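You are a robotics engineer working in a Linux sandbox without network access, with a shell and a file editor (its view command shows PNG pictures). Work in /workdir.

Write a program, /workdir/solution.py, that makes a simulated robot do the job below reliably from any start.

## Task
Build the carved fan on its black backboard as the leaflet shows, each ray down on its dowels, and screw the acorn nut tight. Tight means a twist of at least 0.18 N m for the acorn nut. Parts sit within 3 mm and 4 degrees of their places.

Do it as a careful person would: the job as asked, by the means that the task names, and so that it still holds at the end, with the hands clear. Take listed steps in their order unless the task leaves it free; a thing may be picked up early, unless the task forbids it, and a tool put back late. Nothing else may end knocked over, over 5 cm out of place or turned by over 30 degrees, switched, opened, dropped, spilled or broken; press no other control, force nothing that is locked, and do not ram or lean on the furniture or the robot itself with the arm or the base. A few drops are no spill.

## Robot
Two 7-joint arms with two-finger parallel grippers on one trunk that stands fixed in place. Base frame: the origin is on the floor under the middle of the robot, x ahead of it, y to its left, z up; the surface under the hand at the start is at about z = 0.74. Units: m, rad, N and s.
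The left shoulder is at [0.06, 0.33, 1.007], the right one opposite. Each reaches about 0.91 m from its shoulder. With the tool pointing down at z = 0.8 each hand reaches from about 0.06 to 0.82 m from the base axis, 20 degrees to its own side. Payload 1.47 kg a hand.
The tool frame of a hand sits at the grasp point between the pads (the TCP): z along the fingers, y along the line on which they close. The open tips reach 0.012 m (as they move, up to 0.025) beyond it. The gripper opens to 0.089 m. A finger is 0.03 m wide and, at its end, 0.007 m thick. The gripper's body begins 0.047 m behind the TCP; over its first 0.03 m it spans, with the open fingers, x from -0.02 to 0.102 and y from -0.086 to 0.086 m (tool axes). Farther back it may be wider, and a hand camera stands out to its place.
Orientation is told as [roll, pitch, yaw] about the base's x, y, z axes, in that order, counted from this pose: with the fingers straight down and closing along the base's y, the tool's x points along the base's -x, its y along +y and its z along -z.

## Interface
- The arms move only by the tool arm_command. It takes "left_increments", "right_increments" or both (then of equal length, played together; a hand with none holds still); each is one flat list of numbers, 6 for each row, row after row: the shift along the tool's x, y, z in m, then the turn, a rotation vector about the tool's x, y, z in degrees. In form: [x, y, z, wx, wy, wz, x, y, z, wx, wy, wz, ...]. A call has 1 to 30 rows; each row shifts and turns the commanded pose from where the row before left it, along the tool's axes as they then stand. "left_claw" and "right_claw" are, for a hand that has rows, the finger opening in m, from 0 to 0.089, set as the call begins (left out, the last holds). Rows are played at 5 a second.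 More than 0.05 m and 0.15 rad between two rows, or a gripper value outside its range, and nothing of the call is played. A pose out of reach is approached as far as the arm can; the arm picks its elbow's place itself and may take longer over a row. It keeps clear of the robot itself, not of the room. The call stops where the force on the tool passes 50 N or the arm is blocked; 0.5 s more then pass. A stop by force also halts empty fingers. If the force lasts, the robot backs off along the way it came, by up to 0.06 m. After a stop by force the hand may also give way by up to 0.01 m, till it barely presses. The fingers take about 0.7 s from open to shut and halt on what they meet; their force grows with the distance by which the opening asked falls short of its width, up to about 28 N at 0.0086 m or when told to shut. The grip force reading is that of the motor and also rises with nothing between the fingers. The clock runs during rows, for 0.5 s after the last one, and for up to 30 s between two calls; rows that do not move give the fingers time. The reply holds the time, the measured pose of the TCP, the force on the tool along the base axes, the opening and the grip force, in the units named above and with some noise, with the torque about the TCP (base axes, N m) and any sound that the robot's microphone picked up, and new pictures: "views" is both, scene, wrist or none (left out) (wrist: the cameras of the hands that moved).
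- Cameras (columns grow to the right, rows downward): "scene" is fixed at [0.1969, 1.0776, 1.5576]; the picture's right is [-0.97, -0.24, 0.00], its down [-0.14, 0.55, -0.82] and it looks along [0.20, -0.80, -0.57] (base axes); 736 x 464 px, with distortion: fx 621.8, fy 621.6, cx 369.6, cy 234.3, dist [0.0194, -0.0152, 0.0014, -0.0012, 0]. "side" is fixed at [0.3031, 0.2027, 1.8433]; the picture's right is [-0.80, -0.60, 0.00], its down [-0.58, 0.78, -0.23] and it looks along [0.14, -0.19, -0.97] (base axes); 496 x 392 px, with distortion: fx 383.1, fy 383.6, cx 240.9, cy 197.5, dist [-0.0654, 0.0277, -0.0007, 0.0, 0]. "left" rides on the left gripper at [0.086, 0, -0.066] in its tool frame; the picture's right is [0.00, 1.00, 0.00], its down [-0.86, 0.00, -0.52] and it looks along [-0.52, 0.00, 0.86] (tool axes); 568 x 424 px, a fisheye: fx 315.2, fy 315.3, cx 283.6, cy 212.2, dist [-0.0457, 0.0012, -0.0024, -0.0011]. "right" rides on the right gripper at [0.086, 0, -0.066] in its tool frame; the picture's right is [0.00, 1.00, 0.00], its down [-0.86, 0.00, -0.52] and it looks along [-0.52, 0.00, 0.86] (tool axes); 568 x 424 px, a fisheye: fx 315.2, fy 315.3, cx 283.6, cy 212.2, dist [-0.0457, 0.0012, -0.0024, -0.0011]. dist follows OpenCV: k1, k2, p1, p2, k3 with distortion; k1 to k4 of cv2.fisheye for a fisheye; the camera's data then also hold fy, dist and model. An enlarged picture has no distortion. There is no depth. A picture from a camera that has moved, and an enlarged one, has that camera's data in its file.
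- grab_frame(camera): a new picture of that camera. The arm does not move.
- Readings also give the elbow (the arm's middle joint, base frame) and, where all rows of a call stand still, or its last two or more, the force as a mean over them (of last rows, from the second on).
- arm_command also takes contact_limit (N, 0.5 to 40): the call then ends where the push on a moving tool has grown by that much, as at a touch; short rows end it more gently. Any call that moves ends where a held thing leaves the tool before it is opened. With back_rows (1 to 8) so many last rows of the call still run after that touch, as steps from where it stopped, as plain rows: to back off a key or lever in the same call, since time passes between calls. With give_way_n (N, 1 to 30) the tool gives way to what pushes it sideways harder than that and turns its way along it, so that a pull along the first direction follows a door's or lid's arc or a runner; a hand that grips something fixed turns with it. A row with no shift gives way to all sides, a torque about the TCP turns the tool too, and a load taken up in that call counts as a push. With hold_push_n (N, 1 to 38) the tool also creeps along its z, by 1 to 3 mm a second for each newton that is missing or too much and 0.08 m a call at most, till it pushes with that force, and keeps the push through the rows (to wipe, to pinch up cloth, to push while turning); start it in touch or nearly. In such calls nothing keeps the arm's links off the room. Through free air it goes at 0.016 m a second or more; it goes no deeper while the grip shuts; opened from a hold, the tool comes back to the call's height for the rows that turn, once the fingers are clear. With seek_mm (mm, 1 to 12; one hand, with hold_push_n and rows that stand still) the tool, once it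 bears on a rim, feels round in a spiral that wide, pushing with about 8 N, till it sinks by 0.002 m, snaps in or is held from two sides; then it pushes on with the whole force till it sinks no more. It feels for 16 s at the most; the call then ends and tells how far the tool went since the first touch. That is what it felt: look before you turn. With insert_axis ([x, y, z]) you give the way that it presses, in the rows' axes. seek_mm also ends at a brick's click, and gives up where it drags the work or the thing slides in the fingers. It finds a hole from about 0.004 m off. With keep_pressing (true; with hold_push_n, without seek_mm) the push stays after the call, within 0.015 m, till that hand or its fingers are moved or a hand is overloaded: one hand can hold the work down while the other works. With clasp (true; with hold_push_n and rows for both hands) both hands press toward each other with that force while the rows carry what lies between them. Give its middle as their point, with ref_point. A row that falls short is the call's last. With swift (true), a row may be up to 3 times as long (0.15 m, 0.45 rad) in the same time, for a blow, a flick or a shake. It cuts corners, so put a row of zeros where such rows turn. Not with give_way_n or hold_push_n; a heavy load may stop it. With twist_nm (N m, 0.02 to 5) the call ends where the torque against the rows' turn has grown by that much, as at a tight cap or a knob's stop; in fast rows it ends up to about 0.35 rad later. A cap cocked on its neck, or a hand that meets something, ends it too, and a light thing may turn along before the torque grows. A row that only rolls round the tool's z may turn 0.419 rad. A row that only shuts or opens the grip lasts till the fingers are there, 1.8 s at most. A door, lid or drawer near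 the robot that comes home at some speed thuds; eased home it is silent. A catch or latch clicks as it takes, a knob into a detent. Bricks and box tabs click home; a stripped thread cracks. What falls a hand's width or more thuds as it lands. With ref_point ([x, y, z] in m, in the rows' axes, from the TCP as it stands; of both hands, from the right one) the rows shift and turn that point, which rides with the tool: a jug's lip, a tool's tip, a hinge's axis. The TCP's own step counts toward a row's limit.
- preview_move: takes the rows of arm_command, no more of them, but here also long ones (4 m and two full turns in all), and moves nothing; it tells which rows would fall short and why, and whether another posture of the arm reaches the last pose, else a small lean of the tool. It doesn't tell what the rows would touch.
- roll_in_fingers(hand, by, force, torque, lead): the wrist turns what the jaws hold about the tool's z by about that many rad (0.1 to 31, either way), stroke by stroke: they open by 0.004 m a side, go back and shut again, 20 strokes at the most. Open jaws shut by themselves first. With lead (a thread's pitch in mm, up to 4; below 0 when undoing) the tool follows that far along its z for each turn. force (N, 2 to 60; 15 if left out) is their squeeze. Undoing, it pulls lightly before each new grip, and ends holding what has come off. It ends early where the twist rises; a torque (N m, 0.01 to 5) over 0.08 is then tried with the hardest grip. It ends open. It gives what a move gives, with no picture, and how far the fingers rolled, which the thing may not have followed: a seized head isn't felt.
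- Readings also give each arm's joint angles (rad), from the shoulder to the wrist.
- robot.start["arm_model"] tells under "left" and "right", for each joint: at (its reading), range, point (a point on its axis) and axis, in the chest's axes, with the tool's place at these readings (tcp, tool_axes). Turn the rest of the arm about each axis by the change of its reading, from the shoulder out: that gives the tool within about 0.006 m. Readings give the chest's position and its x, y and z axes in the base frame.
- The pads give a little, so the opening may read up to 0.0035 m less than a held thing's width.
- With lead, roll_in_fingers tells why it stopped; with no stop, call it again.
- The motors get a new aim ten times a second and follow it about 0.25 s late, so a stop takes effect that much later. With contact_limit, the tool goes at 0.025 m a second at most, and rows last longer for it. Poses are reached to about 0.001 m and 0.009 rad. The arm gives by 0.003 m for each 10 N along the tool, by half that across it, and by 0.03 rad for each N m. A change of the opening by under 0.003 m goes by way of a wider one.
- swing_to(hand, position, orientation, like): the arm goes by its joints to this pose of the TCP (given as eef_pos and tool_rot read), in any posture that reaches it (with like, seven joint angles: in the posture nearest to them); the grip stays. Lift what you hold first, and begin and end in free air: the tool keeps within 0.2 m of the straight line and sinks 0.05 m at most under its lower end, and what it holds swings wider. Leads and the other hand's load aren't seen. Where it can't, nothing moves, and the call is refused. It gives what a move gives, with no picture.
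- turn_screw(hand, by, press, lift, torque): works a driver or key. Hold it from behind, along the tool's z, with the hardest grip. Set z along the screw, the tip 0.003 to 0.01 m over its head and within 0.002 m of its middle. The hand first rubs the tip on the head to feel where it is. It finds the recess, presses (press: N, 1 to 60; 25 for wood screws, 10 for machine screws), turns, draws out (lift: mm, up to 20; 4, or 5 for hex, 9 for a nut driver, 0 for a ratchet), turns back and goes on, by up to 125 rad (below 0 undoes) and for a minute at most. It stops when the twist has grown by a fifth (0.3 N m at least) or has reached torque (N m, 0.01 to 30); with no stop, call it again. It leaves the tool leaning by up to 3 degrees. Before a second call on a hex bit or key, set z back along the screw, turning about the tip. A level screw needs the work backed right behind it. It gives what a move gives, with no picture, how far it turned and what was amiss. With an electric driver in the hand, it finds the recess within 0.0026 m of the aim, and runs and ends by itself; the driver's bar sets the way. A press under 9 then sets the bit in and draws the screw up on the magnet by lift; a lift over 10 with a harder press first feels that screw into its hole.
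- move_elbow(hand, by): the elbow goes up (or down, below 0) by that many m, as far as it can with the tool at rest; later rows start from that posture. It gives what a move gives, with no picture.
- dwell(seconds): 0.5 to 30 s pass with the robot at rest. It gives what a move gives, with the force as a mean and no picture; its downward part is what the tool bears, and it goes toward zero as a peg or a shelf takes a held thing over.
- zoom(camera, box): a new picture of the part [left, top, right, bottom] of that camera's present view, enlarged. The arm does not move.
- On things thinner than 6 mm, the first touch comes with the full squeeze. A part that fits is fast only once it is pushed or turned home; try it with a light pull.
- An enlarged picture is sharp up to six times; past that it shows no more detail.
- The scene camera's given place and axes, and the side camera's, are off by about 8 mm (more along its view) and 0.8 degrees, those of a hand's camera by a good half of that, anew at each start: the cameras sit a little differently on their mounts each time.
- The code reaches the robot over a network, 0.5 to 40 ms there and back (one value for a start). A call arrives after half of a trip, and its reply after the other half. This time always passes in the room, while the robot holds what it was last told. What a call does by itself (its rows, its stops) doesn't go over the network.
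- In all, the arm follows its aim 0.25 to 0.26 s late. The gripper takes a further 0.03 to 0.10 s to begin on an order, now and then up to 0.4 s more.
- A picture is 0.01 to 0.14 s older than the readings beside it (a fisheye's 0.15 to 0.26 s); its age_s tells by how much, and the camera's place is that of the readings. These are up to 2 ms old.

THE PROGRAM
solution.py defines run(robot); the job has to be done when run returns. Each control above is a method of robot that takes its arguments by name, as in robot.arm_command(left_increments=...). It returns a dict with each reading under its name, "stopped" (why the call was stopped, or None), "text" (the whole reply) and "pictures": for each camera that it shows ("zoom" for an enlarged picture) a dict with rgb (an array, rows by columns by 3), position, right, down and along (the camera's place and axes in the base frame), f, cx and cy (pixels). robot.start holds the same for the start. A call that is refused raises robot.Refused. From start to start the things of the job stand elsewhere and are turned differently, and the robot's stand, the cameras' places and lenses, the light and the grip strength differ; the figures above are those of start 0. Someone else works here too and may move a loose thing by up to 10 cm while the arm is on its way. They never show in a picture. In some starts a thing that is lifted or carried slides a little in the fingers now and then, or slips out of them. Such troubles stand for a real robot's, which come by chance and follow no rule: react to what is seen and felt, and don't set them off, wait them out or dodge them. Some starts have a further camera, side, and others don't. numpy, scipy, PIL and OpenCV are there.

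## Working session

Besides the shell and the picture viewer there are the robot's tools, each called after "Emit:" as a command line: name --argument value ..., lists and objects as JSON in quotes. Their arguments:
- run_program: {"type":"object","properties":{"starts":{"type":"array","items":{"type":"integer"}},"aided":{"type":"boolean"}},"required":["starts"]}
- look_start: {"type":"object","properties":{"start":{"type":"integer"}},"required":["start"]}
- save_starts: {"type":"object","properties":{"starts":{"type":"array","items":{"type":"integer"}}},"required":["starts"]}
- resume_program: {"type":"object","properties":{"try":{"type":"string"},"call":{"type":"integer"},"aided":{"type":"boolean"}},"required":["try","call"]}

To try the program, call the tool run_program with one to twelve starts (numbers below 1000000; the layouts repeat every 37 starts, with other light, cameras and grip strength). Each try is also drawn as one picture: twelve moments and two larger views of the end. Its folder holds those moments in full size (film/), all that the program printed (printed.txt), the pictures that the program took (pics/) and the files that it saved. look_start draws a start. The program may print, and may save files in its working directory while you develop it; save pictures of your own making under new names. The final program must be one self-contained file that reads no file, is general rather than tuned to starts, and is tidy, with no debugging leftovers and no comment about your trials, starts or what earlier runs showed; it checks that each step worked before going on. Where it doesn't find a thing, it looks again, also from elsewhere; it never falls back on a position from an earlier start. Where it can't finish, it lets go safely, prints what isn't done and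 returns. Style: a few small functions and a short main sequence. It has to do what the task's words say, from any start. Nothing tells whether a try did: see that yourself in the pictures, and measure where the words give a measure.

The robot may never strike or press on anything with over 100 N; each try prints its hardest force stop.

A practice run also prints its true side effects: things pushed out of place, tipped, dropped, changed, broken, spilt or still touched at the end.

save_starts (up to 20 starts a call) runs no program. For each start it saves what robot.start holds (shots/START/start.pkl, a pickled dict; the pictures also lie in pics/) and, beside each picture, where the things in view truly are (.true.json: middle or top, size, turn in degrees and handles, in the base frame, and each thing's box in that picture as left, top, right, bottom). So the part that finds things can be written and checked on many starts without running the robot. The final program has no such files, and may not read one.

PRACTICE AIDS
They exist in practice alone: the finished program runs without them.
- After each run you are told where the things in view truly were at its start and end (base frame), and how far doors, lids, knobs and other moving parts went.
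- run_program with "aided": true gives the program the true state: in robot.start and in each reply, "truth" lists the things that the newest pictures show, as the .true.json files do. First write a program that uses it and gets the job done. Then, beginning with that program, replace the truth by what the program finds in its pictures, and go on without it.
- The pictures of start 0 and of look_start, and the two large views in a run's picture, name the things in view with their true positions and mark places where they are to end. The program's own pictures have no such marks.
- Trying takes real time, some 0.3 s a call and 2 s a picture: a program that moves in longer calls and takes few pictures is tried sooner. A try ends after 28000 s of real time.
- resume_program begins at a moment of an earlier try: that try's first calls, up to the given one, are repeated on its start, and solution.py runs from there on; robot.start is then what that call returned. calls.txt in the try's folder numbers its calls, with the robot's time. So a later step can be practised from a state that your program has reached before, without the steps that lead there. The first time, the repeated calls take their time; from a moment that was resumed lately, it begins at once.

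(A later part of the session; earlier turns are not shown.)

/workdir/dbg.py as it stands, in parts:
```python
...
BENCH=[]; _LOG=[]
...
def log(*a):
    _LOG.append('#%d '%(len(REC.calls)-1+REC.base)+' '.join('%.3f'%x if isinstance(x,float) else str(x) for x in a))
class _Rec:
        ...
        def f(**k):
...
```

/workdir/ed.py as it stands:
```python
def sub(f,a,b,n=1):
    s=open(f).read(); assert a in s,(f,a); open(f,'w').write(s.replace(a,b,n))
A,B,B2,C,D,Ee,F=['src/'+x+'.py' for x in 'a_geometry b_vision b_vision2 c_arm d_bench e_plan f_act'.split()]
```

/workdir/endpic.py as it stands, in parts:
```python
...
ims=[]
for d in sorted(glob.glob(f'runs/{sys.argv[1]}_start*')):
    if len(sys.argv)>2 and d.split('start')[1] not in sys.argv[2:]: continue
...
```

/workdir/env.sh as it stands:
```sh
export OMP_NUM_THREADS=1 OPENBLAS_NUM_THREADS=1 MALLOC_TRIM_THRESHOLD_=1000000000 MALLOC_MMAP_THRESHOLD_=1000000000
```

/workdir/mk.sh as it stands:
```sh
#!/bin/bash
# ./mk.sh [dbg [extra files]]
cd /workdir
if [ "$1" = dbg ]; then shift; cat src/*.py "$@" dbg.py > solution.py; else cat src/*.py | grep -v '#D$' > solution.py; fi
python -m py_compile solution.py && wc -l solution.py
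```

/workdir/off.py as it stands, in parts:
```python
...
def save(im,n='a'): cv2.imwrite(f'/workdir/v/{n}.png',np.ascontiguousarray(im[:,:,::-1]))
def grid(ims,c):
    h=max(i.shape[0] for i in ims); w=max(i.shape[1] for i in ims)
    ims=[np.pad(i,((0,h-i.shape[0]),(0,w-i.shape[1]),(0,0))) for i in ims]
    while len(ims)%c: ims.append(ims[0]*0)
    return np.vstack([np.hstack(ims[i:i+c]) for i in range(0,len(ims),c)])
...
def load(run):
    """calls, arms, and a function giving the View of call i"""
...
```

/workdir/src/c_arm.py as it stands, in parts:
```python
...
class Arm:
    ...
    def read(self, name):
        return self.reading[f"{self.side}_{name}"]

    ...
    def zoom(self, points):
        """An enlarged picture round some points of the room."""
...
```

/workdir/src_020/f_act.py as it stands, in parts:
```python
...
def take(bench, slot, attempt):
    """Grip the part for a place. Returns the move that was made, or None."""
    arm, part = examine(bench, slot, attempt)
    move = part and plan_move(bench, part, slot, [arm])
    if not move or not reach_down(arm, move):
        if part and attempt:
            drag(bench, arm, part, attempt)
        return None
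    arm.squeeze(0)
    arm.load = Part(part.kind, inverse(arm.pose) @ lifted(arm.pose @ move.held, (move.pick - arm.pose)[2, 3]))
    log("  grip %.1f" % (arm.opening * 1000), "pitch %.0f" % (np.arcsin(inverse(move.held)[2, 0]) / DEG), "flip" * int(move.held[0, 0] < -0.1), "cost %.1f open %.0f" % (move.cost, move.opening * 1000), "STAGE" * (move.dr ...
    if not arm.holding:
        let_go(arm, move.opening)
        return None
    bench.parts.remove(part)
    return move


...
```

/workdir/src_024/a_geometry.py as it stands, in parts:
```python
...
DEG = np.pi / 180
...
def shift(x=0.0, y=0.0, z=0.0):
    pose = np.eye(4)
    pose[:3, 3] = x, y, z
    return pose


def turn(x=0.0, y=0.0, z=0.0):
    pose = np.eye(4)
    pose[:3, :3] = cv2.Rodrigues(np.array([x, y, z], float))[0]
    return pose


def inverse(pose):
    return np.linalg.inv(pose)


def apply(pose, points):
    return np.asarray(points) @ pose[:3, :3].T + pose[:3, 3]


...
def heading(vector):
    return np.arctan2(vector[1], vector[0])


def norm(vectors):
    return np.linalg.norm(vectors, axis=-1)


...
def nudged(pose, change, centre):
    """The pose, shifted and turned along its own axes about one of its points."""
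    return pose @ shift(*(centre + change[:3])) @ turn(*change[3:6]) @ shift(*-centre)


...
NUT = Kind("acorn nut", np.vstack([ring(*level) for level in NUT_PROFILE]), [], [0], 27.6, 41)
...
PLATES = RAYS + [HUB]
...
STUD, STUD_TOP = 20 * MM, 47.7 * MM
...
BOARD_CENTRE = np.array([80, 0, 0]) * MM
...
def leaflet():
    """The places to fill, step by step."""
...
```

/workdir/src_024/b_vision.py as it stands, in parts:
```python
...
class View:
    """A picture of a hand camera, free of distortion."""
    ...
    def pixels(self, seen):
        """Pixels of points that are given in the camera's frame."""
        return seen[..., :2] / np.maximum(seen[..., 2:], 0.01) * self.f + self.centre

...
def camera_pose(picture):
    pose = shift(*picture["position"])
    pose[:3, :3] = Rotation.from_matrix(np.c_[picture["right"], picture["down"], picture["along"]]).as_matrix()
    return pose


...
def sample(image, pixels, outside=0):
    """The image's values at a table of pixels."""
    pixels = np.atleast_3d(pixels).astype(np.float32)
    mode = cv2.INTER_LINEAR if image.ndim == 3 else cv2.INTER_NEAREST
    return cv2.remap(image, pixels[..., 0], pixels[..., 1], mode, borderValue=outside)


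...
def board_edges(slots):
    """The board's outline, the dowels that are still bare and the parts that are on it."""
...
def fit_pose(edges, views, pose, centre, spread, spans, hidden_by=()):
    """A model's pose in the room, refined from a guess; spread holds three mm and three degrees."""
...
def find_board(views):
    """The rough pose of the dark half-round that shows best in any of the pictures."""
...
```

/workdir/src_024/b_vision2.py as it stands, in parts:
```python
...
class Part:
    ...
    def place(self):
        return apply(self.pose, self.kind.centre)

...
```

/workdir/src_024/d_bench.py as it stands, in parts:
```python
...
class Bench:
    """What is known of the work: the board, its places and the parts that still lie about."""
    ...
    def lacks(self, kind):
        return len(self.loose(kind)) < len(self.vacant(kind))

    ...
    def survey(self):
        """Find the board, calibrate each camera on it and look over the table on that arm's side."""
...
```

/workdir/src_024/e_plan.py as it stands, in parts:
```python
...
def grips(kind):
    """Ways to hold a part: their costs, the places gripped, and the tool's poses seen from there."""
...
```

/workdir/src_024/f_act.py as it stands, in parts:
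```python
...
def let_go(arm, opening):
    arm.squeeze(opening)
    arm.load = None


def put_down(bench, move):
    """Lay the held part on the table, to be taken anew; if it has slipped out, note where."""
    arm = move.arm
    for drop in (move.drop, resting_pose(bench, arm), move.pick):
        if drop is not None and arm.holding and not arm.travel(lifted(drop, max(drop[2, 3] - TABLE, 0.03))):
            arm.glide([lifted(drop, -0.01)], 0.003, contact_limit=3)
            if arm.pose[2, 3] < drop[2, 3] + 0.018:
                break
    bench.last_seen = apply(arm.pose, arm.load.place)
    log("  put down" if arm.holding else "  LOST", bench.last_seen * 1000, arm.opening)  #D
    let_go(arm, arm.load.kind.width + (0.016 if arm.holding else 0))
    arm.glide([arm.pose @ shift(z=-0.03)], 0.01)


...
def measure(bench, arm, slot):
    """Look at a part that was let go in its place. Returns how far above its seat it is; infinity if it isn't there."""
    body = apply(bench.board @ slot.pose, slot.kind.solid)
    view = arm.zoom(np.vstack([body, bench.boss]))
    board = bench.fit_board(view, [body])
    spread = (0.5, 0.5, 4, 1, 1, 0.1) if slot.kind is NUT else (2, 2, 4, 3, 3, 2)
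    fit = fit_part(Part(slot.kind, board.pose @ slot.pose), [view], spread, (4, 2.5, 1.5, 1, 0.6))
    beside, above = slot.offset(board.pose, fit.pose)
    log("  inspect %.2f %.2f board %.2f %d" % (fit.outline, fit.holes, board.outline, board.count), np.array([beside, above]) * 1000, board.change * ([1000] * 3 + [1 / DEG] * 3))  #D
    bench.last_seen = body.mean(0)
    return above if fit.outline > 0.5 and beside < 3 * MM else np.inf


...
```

View /workdir/v/a.png

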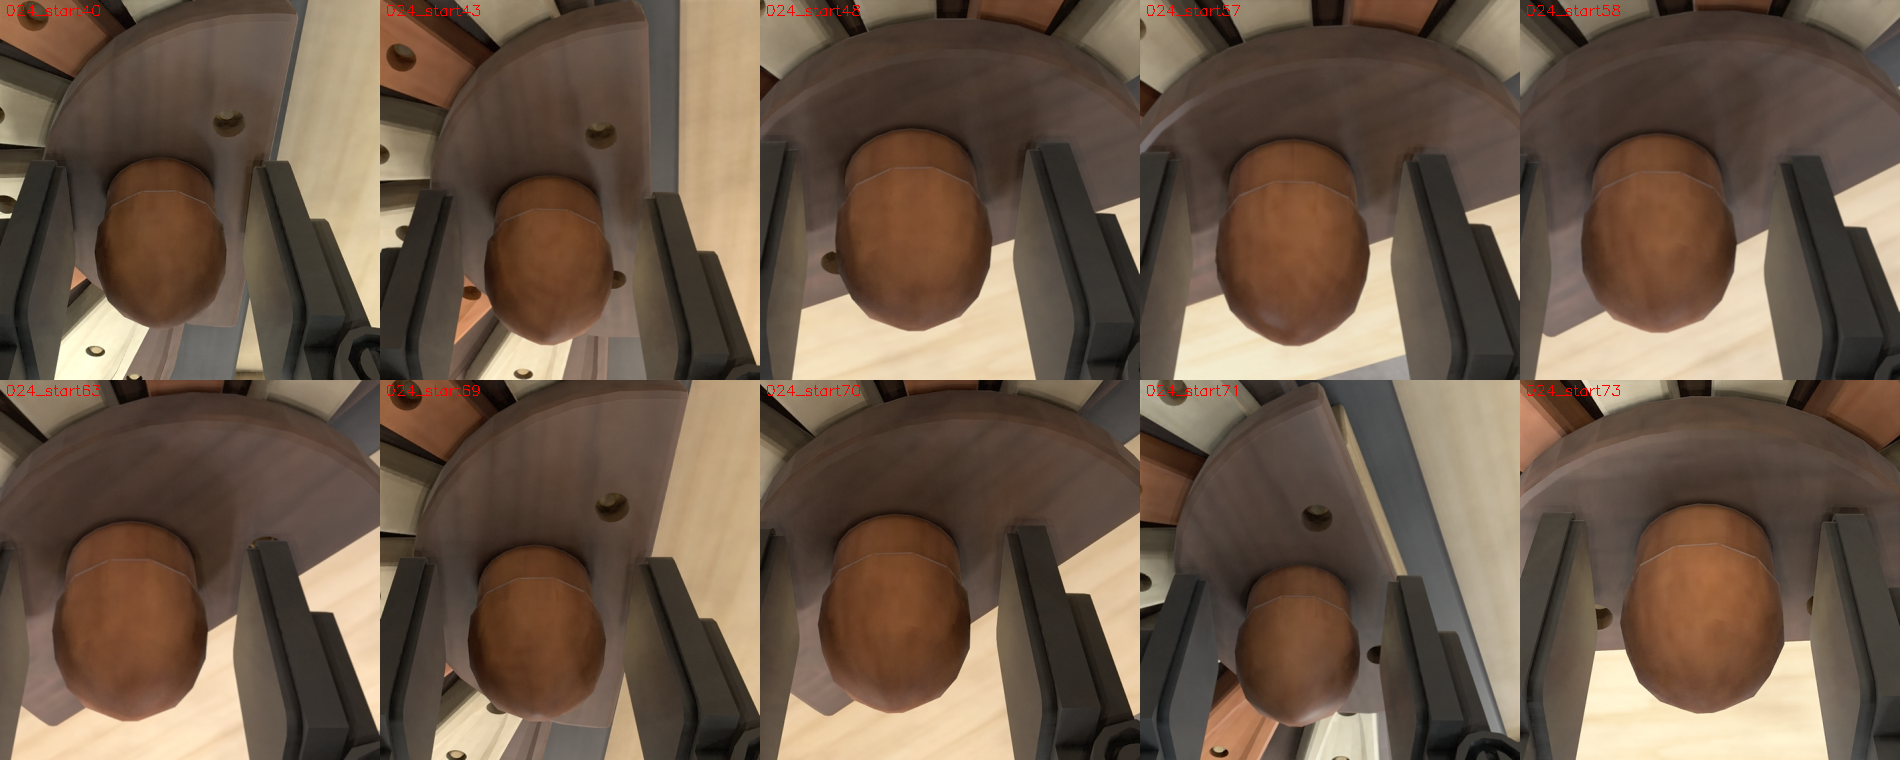

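```bash
cd /workdir && . env.sh && cat runs/024_start40/pics/400_zoom.json | head -c 700; echo; ls runs/024_start40/pics | head -8; cat > faces.py <<'E'
"""python faces.py RUN [starts]: each ray as seen just after it was let go (works for the clean build too)"""
exec(open('off.py').read()); import os
slots=[s for st in leaflet() for s in st][:14]; rows=[]
def V(p):
    j=json.load(open(p[:-4]+'.json')); j=j.get('camera',j) if isinstance(j.get('camera'),dict) else j
    return j,camera_pose(j)
nom=shift(0.086,0,-0.066); nom[:3,:3]=np.c_[[0,1,0],[-.857,0,-.515],[-.515,0,.857]]
for d in sorted(glob.glob(f'runs/{sys.argv[1]}_start*')):
    if len(sys.argv)>2 and d.split('start')[1] not in sys.argv[2:]: continue
    Z=[(p,*V(p)) for p in sorted(glob.glob(d+'/pics/*zoom.png'))]
    nut=(Z[-1][2]@inverse(nom))[:3,3]                      # the tool over the nut
    def board_of(p,j,cam):
        class A: opening=.089; stated_mount=mount=nom
        v=View(dict(j,rgb=cv2.imread(p)[:,:,::-1].copy()),A); v.blind[:]=0; return v
    views=[board_of(*z) for z in Z]
    near=[v for v in views if abs(v.tool[2,3]-.86)<.02 and norm(v.tool[:2,3]-nut[:2])<.2]
    s,g=find_board(views[:5]); g[:2,3]+=nut[:2]-apply(g,[STUD,0,0])[:2]
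    crops=[]
    for k,slot in enumerate(slots):
        best=None
        for v in near:
            tip=apply(g@slot.pose,[slot.kind.grips[0],0,0]); off=v.tool[:2,3]+.04*v.tool[:2,0]-tip[:2]
            if norm(off)<.027 and v.tool[2,3]>.85: best=v
        if best is None: crops.append(np.zeros((190,64,3),np.uint8)); continue
        end=slot.kind.solid[:,0].max(); c,r=np.meshgrid(np.arange(64),np.arange(190)); px=.0008 if k<13 else .0016
        pts=np.stack([end+.008-r*px,(32-c)*px,0*r+.014],-1)
        im=sample(best.rgb,best.pixels(apply(inverse(best.pose)@g@slot.pose,pts)))
        m=max(np.percentile(im[20:120,20:44],90),20); crops.append((np.clip(im/m*.85,0,1)**1.2*255).astype(np.uint8))
    row=np.hstack(crops); cv2.putText(row,d.split('/')[-1],(3,185),0,.5,(0,255,0)); rows.append(row)
save(grid(rows,2))
E
python faces.py 024
```

```text
{"position": [0.6415, 0.0425, 0.8939], "right": [-0.9992, -0.0394, -0.0022], "down": [-0.0349, 0.8549, 0.5175], "along": [-0.0186, 0.5173, -0.8556], "f": 744.8, "cx": 232.7, "cy": 153.5, "age_s": 0.184}
000_left.json
000_left.png
000_right.json
000_right.png
000_scene.json
000_scene.png
000_side.json
000_side.png
```

View /workdir/v/a.png

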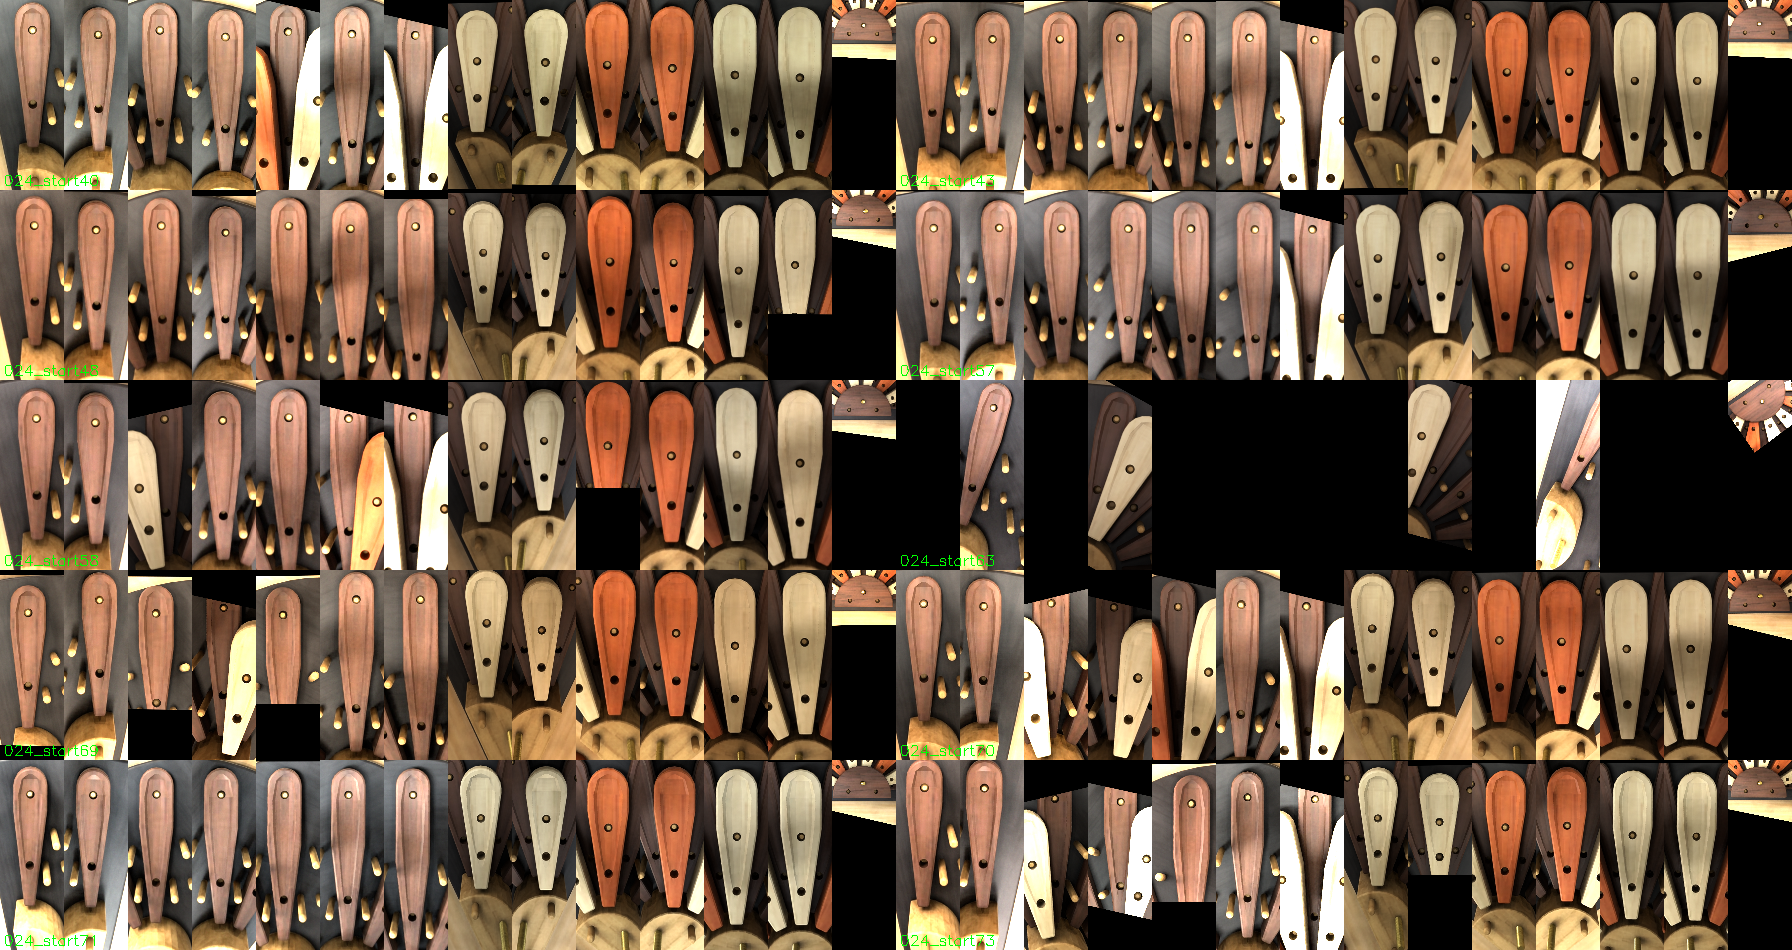

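```bash
cd /workdir && . env.sh && python - <<'E'
s=open('faces.py').read()
s=s.replace("s,g=find_board(views[:5]);","g=max((fit_pose(board_edges([x for st in leaflet() for x in st]),[v],find_board([v])[1],BOARD_CENTRE,(20,20,10,1,1,6),(20,12,8,5,3,2,1)) for v in views[:5]),key=lambda f:f.count).pose; g=shift(*g[:2,3],.759)@turn(z=heading(g[:2,0]));")
s=s.replace("m=max(np.percentile(im[20:120,20:44],90),20); crops.append((np.clip(im/m*.85,0,1)**1.2*255).astype(np.uint8))","L=np.log(im.mean(2)+5); L=L-cv2.medianBlur(np.uint8(L*40),9)/40.; col=im/(im.mean(2,keepdims=True)+5); crops.append(np.clip(col*(130+900*L[...,None]*(.6 if k<7 else 1.3)),0,255).astype(np.uint8))")
open('faces.py','w').write(s)
E
python faces.py 024
```

```text
(no output)
```

View /workdir/v/a.png

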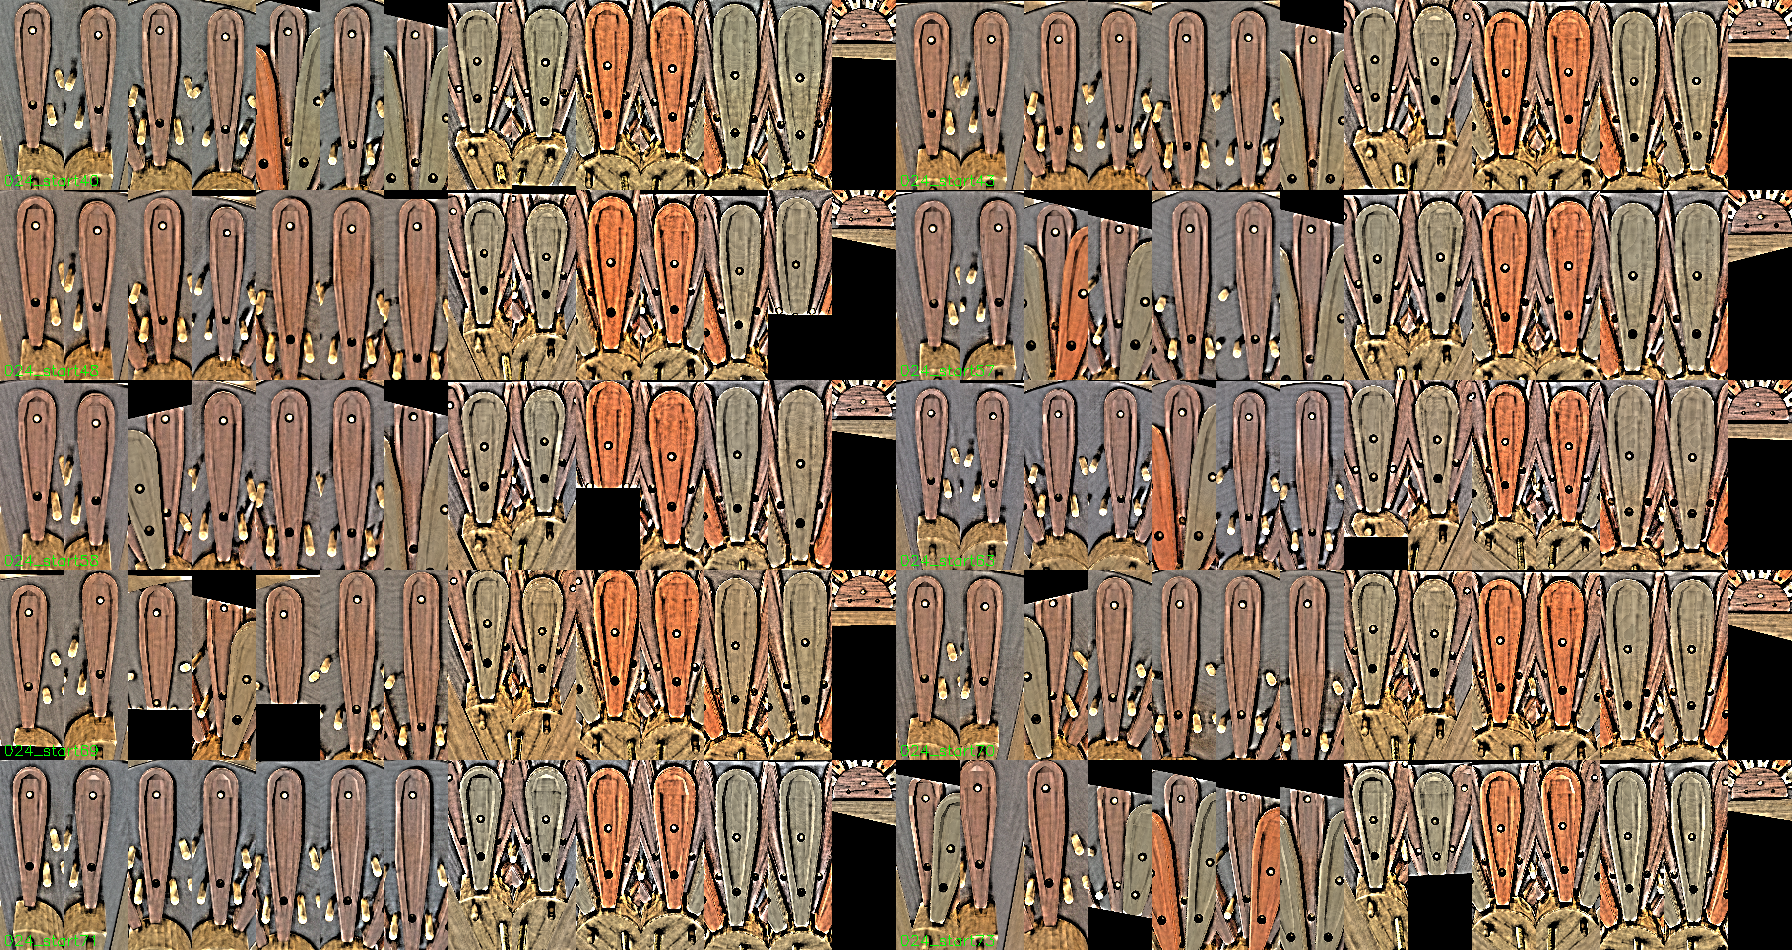

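```bash
cd /workdir && . env.sh && python - <<'E'
exec(open('ed.py').read())
sub(F,'''    let_go(arm, arm.load.kind.width + (0.016 if arm.holding else 0))
''','''    if not arm.holding:
        print(f"The {arm.load.kind.name} slipped out of the fingers.")
    let_go(arm, arm.load.kind.width + (0.016 if arm.holding else 0))
''')
sub(F,'''    """Look at a part that was let go in its place. Returns how far above its seat it is; infinity if it isn't there."""''','''    """Look at a part that was let go in its place. Returns its height over its seat, infinite if it isn't there."""''')
E
cat > x_cal.py <<'E'

def run(robot):
    rng=np.random.default_rng(int(abs(robot.start['left_eef_pos'][0]*1e4))); seen=set(); _cal=Bench.calibrate
    def cal(b,arm,least):
        if arm not in seen:
            seen.add(arm); a=rng.uniform(0,6.3); d=rng.uniform(.06,.1)
            b.board=shift(d*np.cos(a),d*np.sin(a))@nudged(b.board,np.r_[0,0,0,0,0,rng.uniform(-12,12)*DEG],BOARD_CENTRE); log('JOLT',d*1000)
        return _cal(b,arm,least)
    Bench.calibrate=cal
    bench=Bench(robot); BENCH.append(bench); bench.survey()
    print('ready',[a.side for a in bench.ready],'board',bench.middle,'missing',[k.name for k in PLATES+[NUT] if bench.lacks(k)])
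E
./mk.sh dbg x_cal.py
```

```text
1606 solution.py
```

Emit:
run_program --starts '[10,2,14]'

```text
start 10: the program ran to its end; ended at 127 s after 44 calls; force stops 0; side effects: none; picture: runs/025_start10/film.png
truly, at the start (base frame, m): half-round backboard middle [0.516, 0.488, 0.774], turned -45.0 degrees; shortest walnut ray middle [0.399, 0.367, 0.747], turned 107.0 degrees; short walnut ray middle [0.33, 0.754, 0.756], turned -122.0 degrees; long walnut ray middle [0.247, 0.583, 0.756], turned 45.0 degrees; longest walnut ray middle [0.165, 0.675, 0.756], turned 45.0 degrees; long walnut ray middle [0.204, 0.626, 0.756], turned 45.0 degrees; short walnut ray middle [0.285, 0.535, 0.756], turned 45.0 degrees; shortest walnut ray middle [0.35, 0.687, 0.756], turned 45.0 degrees; short lime ray middle [0.586, 0.282, 0.756], turned -136.0 degrees; middle cherry ray middle [0.474, 0.252, 0.752], turned -60.0 degrees; long lime ray middle [0.723, 0.13, 0.756], turned -120.0 degrees; long lime ray middle [0.65, 0.168, 0.756], turned 45.0 degrees; middle cherry ray middle [0.601, 0.206, 0.756], turned 45.0 degrees; short lime ray middle [0.786, 0.384, 0.747], turned -31.0 degrees; half-round hub middle [0.734, 0.294, 0.755], turned 21.0 degrees; acorn nut middle [0.858, 0.198, 0.756], turned -66.0 degrees
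truly, at the end (base frame, m): half-round backboard middle [0.516, 0.488, 0.774], turned -45.0 degrees; shortest walnut ray middle [0.399, 0.367, 0.747], turned 107.0 degrees; short walnut ray middle [0.33, 0.754, 0.756], turned -122.0 degrees; long walnut ray middle [0.247, 0.583, 0.756], turned 45.0 degrees; longest walnut ray middle [0.165, 0.675, 0.756], turned 45.0 degrees; long walnut ray middle [0.204, 0.626, 0.756], turned 45.0 degrees; short walnut ray middle [0.285, 0.535, 0.756], turned 45.0 degrees; shortest walnut ray middle [0.35, 0.687, 0.756], turned 45.0 degrees; short lime ray middle [0.586, 0.282, 0.756], turned -136.0 degrees; middle cherry ray middle [0.474, 0.252, 0.752], turned -60.0 degrees; long lime ray middle [0.723, 0.13, 0.756], turned -120.0 degrees; long lime ray middle [0.65, 0.168, 0.756], turned 45.0 degrees; middle cherry ray middle [0.601, 0.206, 0.756], turned 45.0 degrees; short lime ray middle [0.786, 0.384, 0.747], turned -31.0 degrees; half-round hub middle [0.734, 0.294, 0.755], turned 21.0 degrees; acorn nut middle [0.858, 0.198, 0.756], turned -66.0 degrees
ready ['left'] board [0.5 0.5 0.8] missing []
real 191 cpu 63

start 2: the program ran to its end; ended at 170 s after 73 calls; force stops 0; side effects: none; picture: runs/025_start2/film.png
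truly, at the start (base frame, m): half-round backboard middle [0.626, 0.031, 0.774], turned -13.0 degrees; shortest walnut ray middle [0.766, 0.232, 0.757], turned -6.0 degrees; short walnut ray middle [0.787, 0.347, 0.754], turned 179.0 degrees; long walnut ray middle [0.537, 0.288, 0.756], turned 0.0 degrees; longest walnut ray middle [0.544, 0.41, 0.756], turned 0.0 degrees; long walnut ray middle [0.537, 0.349, 0.756], turned 0.0 degrees; short walnut ray middle [0.53, 0.227, 0.756], turned 0.0 degrees; shortest walnut ray middle [0.683, 0.288, 0.756], turned 0.0 degrees; short lime ray middle [0.586, -0.501, 0.747], turned 150.0 degrees; middle cherry ray middle [0.521, -0.167, 0.756], turned 0.0 degrees; long lime ray middle [0.528, -0.353, 0.756], turned 0.0 degrees; long lime ray middle [0.528, -0.291, 0.756], turned 0.0 degrees; middle cherry ray middle [0.521, -0.229, 0.756], turned 0.0 degrees; short lime ray middle [0.654, -0.167, 0.756], turned 0.0 degrees; half-round hub middle [0.731, -0.293, 0.755], turned 133.0 degrees; acorn nut middle [0.556, -0.413, 0.756], turned 153.0 degrees
truly, at the end (base frame, m): half-round backboard middle [0.626, 0.031, 0.774], turned -13.0 degrees; shortest walnut ray middle [0.766, 0.232, 0.757], turned -6.0 degrees; short walnut ray middle [0.787, 0.347, 0.754], turned 179.0 degrees; long walnut ray middle [0.537, 0.288, 0.756], turned 0.0 degrees; longest walnut ray middle [0.544, 0.41, 0.756], turned 0.0 degrees; long walnut ray middle [0.537, 0.349, 0.756], turned 0.0 degrees; short walnut ray middle [0.53, 0.227, 0.756], turned 0.0 degrees; shortest walnut ray middle [0.683, 0.288, 0.756], turned 0.0 degrees; short lime ray middle [0.586, -0.501, 0.747], turned 150.0 degrees; middle cherry ray middle [0.521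, -0.167, 0.756], turned 0.0 degrees; long lime ray middle [0.528, -0.353, 0.756], turned 0.0 degrees; long lime ray middle [0.528, -0.291, 0.756], turned 0.0 degrees; middle cherry ray middle [0.521, -0.229, 0.756], turned 0.0 degrees; short lime ray middle [0.654, -0.167, 0.756], turned 0.0 degrees; half-round hub middle [0.731, -0.293, 0.755], turned 133.0 degrees; acorn nut middle [0.556, -0.413, 0.756], turned 153.0 degrees
ready ['left', 'right'] board [0.6 0.  0.8] missing []
real 231 cpu 53

start 14: the program ran to its end; ended at 183 s after 73 calls; force stops 0; side effects: none; picture: runs/025_start14/film.png
truly, at the start (base frame, m): half-round backboard middle [0.709, 0.08, 0.774], turned -90.0 degrees; shortest walnut ray middle [0.733, 0.277, 0.756], turned 0.0 degrees; short walnut ray middle [0.847, 0.421, 0.753], turned 177.0 degrees; long walnut ray middle [0.578, 0.325, 0.756], turned 179.0 degrees; longest walnut ray middle [0.594, 0.46, 0.756], turned 0.0 degrees; long walnut ray middle [0.587, 0.399, 0.756], turned 0.0 degrees; short walnut ray middle [0.58, 0.277, 0.756], turned 0.0 degrees; shortest walnut ray middle [0.75, 0.333, 0.756], turned -3.0 degrees; short lime ray middle [0.835, -0.165, 0.747], turned -51.0 degrees; middle cherry ray middle [0.571, -0.117, 0.756], turned 0.0 degrees; long lime ray middle [0.617, -0.35, 0.754], turned -77.0 degrees; long lime ray middle [0.578, -0.241, 0.756], turned 0.0 degrees; middle cherry ray middle [0.512, -0.35, 0.754], turned -108.0 degrees; short lime ray middle [0.704, -0.117, 0.756], turned 0.0 degrees; half-round hub middle [0.714, -0.225, 0.755], turned 166.0 degrees; acorn nut middle [0.538, -0.167, 0.765], turned 24.0 degrees
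truly, at the end (base frame, m): half-round backboard middle [0.709, 0.08, 0.774], turned -90.0 degrees; shortest walnut ray middle [0.733, 0.277, 0.756], turned 0.0 degrees; short walnut ray middle [0.847, 0.421, 0.753], turned 177.0 degrees; long walnut ray middle [0.578, 0.325, 0.756], turned 179.0 degrees; longest walnut ray middle [0.594, 0.46, 0.756], turned 0.0 degrees; long walnut ray middle [0.587, 0.399, 0.756], turned 0.0 degrees; short walnut ray middle [0.58, 0.277, 0.756], turned 0.0 degrees; shortest walnut ray middle [0.75, 0.333, 0.756], turned -3.0 degrees; short lime ray middle [0.835, -0.165, 0.747], turned -51.0 degrees; middle cherry ray middle [0.571, -0.117, 0.756], turned 0.0 degrees; long lime ray middle [0.617, -0.35, 0.754], turned -77.0 degrees; long lime ray middle [0.578, -0.241, 0.756], turned 0.0 degrees; middle cherry ray middle [0.512, -0.35, 0.754], turned -108.0 degrees; short lime ray middle [0.704, -0.117, 0.756], turned 0.0 degrees; half-round hub middle [0.714, -0.225, 0.755], turned 166.0 degrees; acorn nut middle [0.538, -0.167, 0.765], turned 24.0 degrees
ready ['left', 'right'] board [0.7 0.1 0.8] missing []
real 255 cpu 66
```

```bash
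cd /workdir && . env.sh && ./mk.sh dbg && rm -rf src_026 && cp -r src src_026
```

```text
1595 solution.py
```

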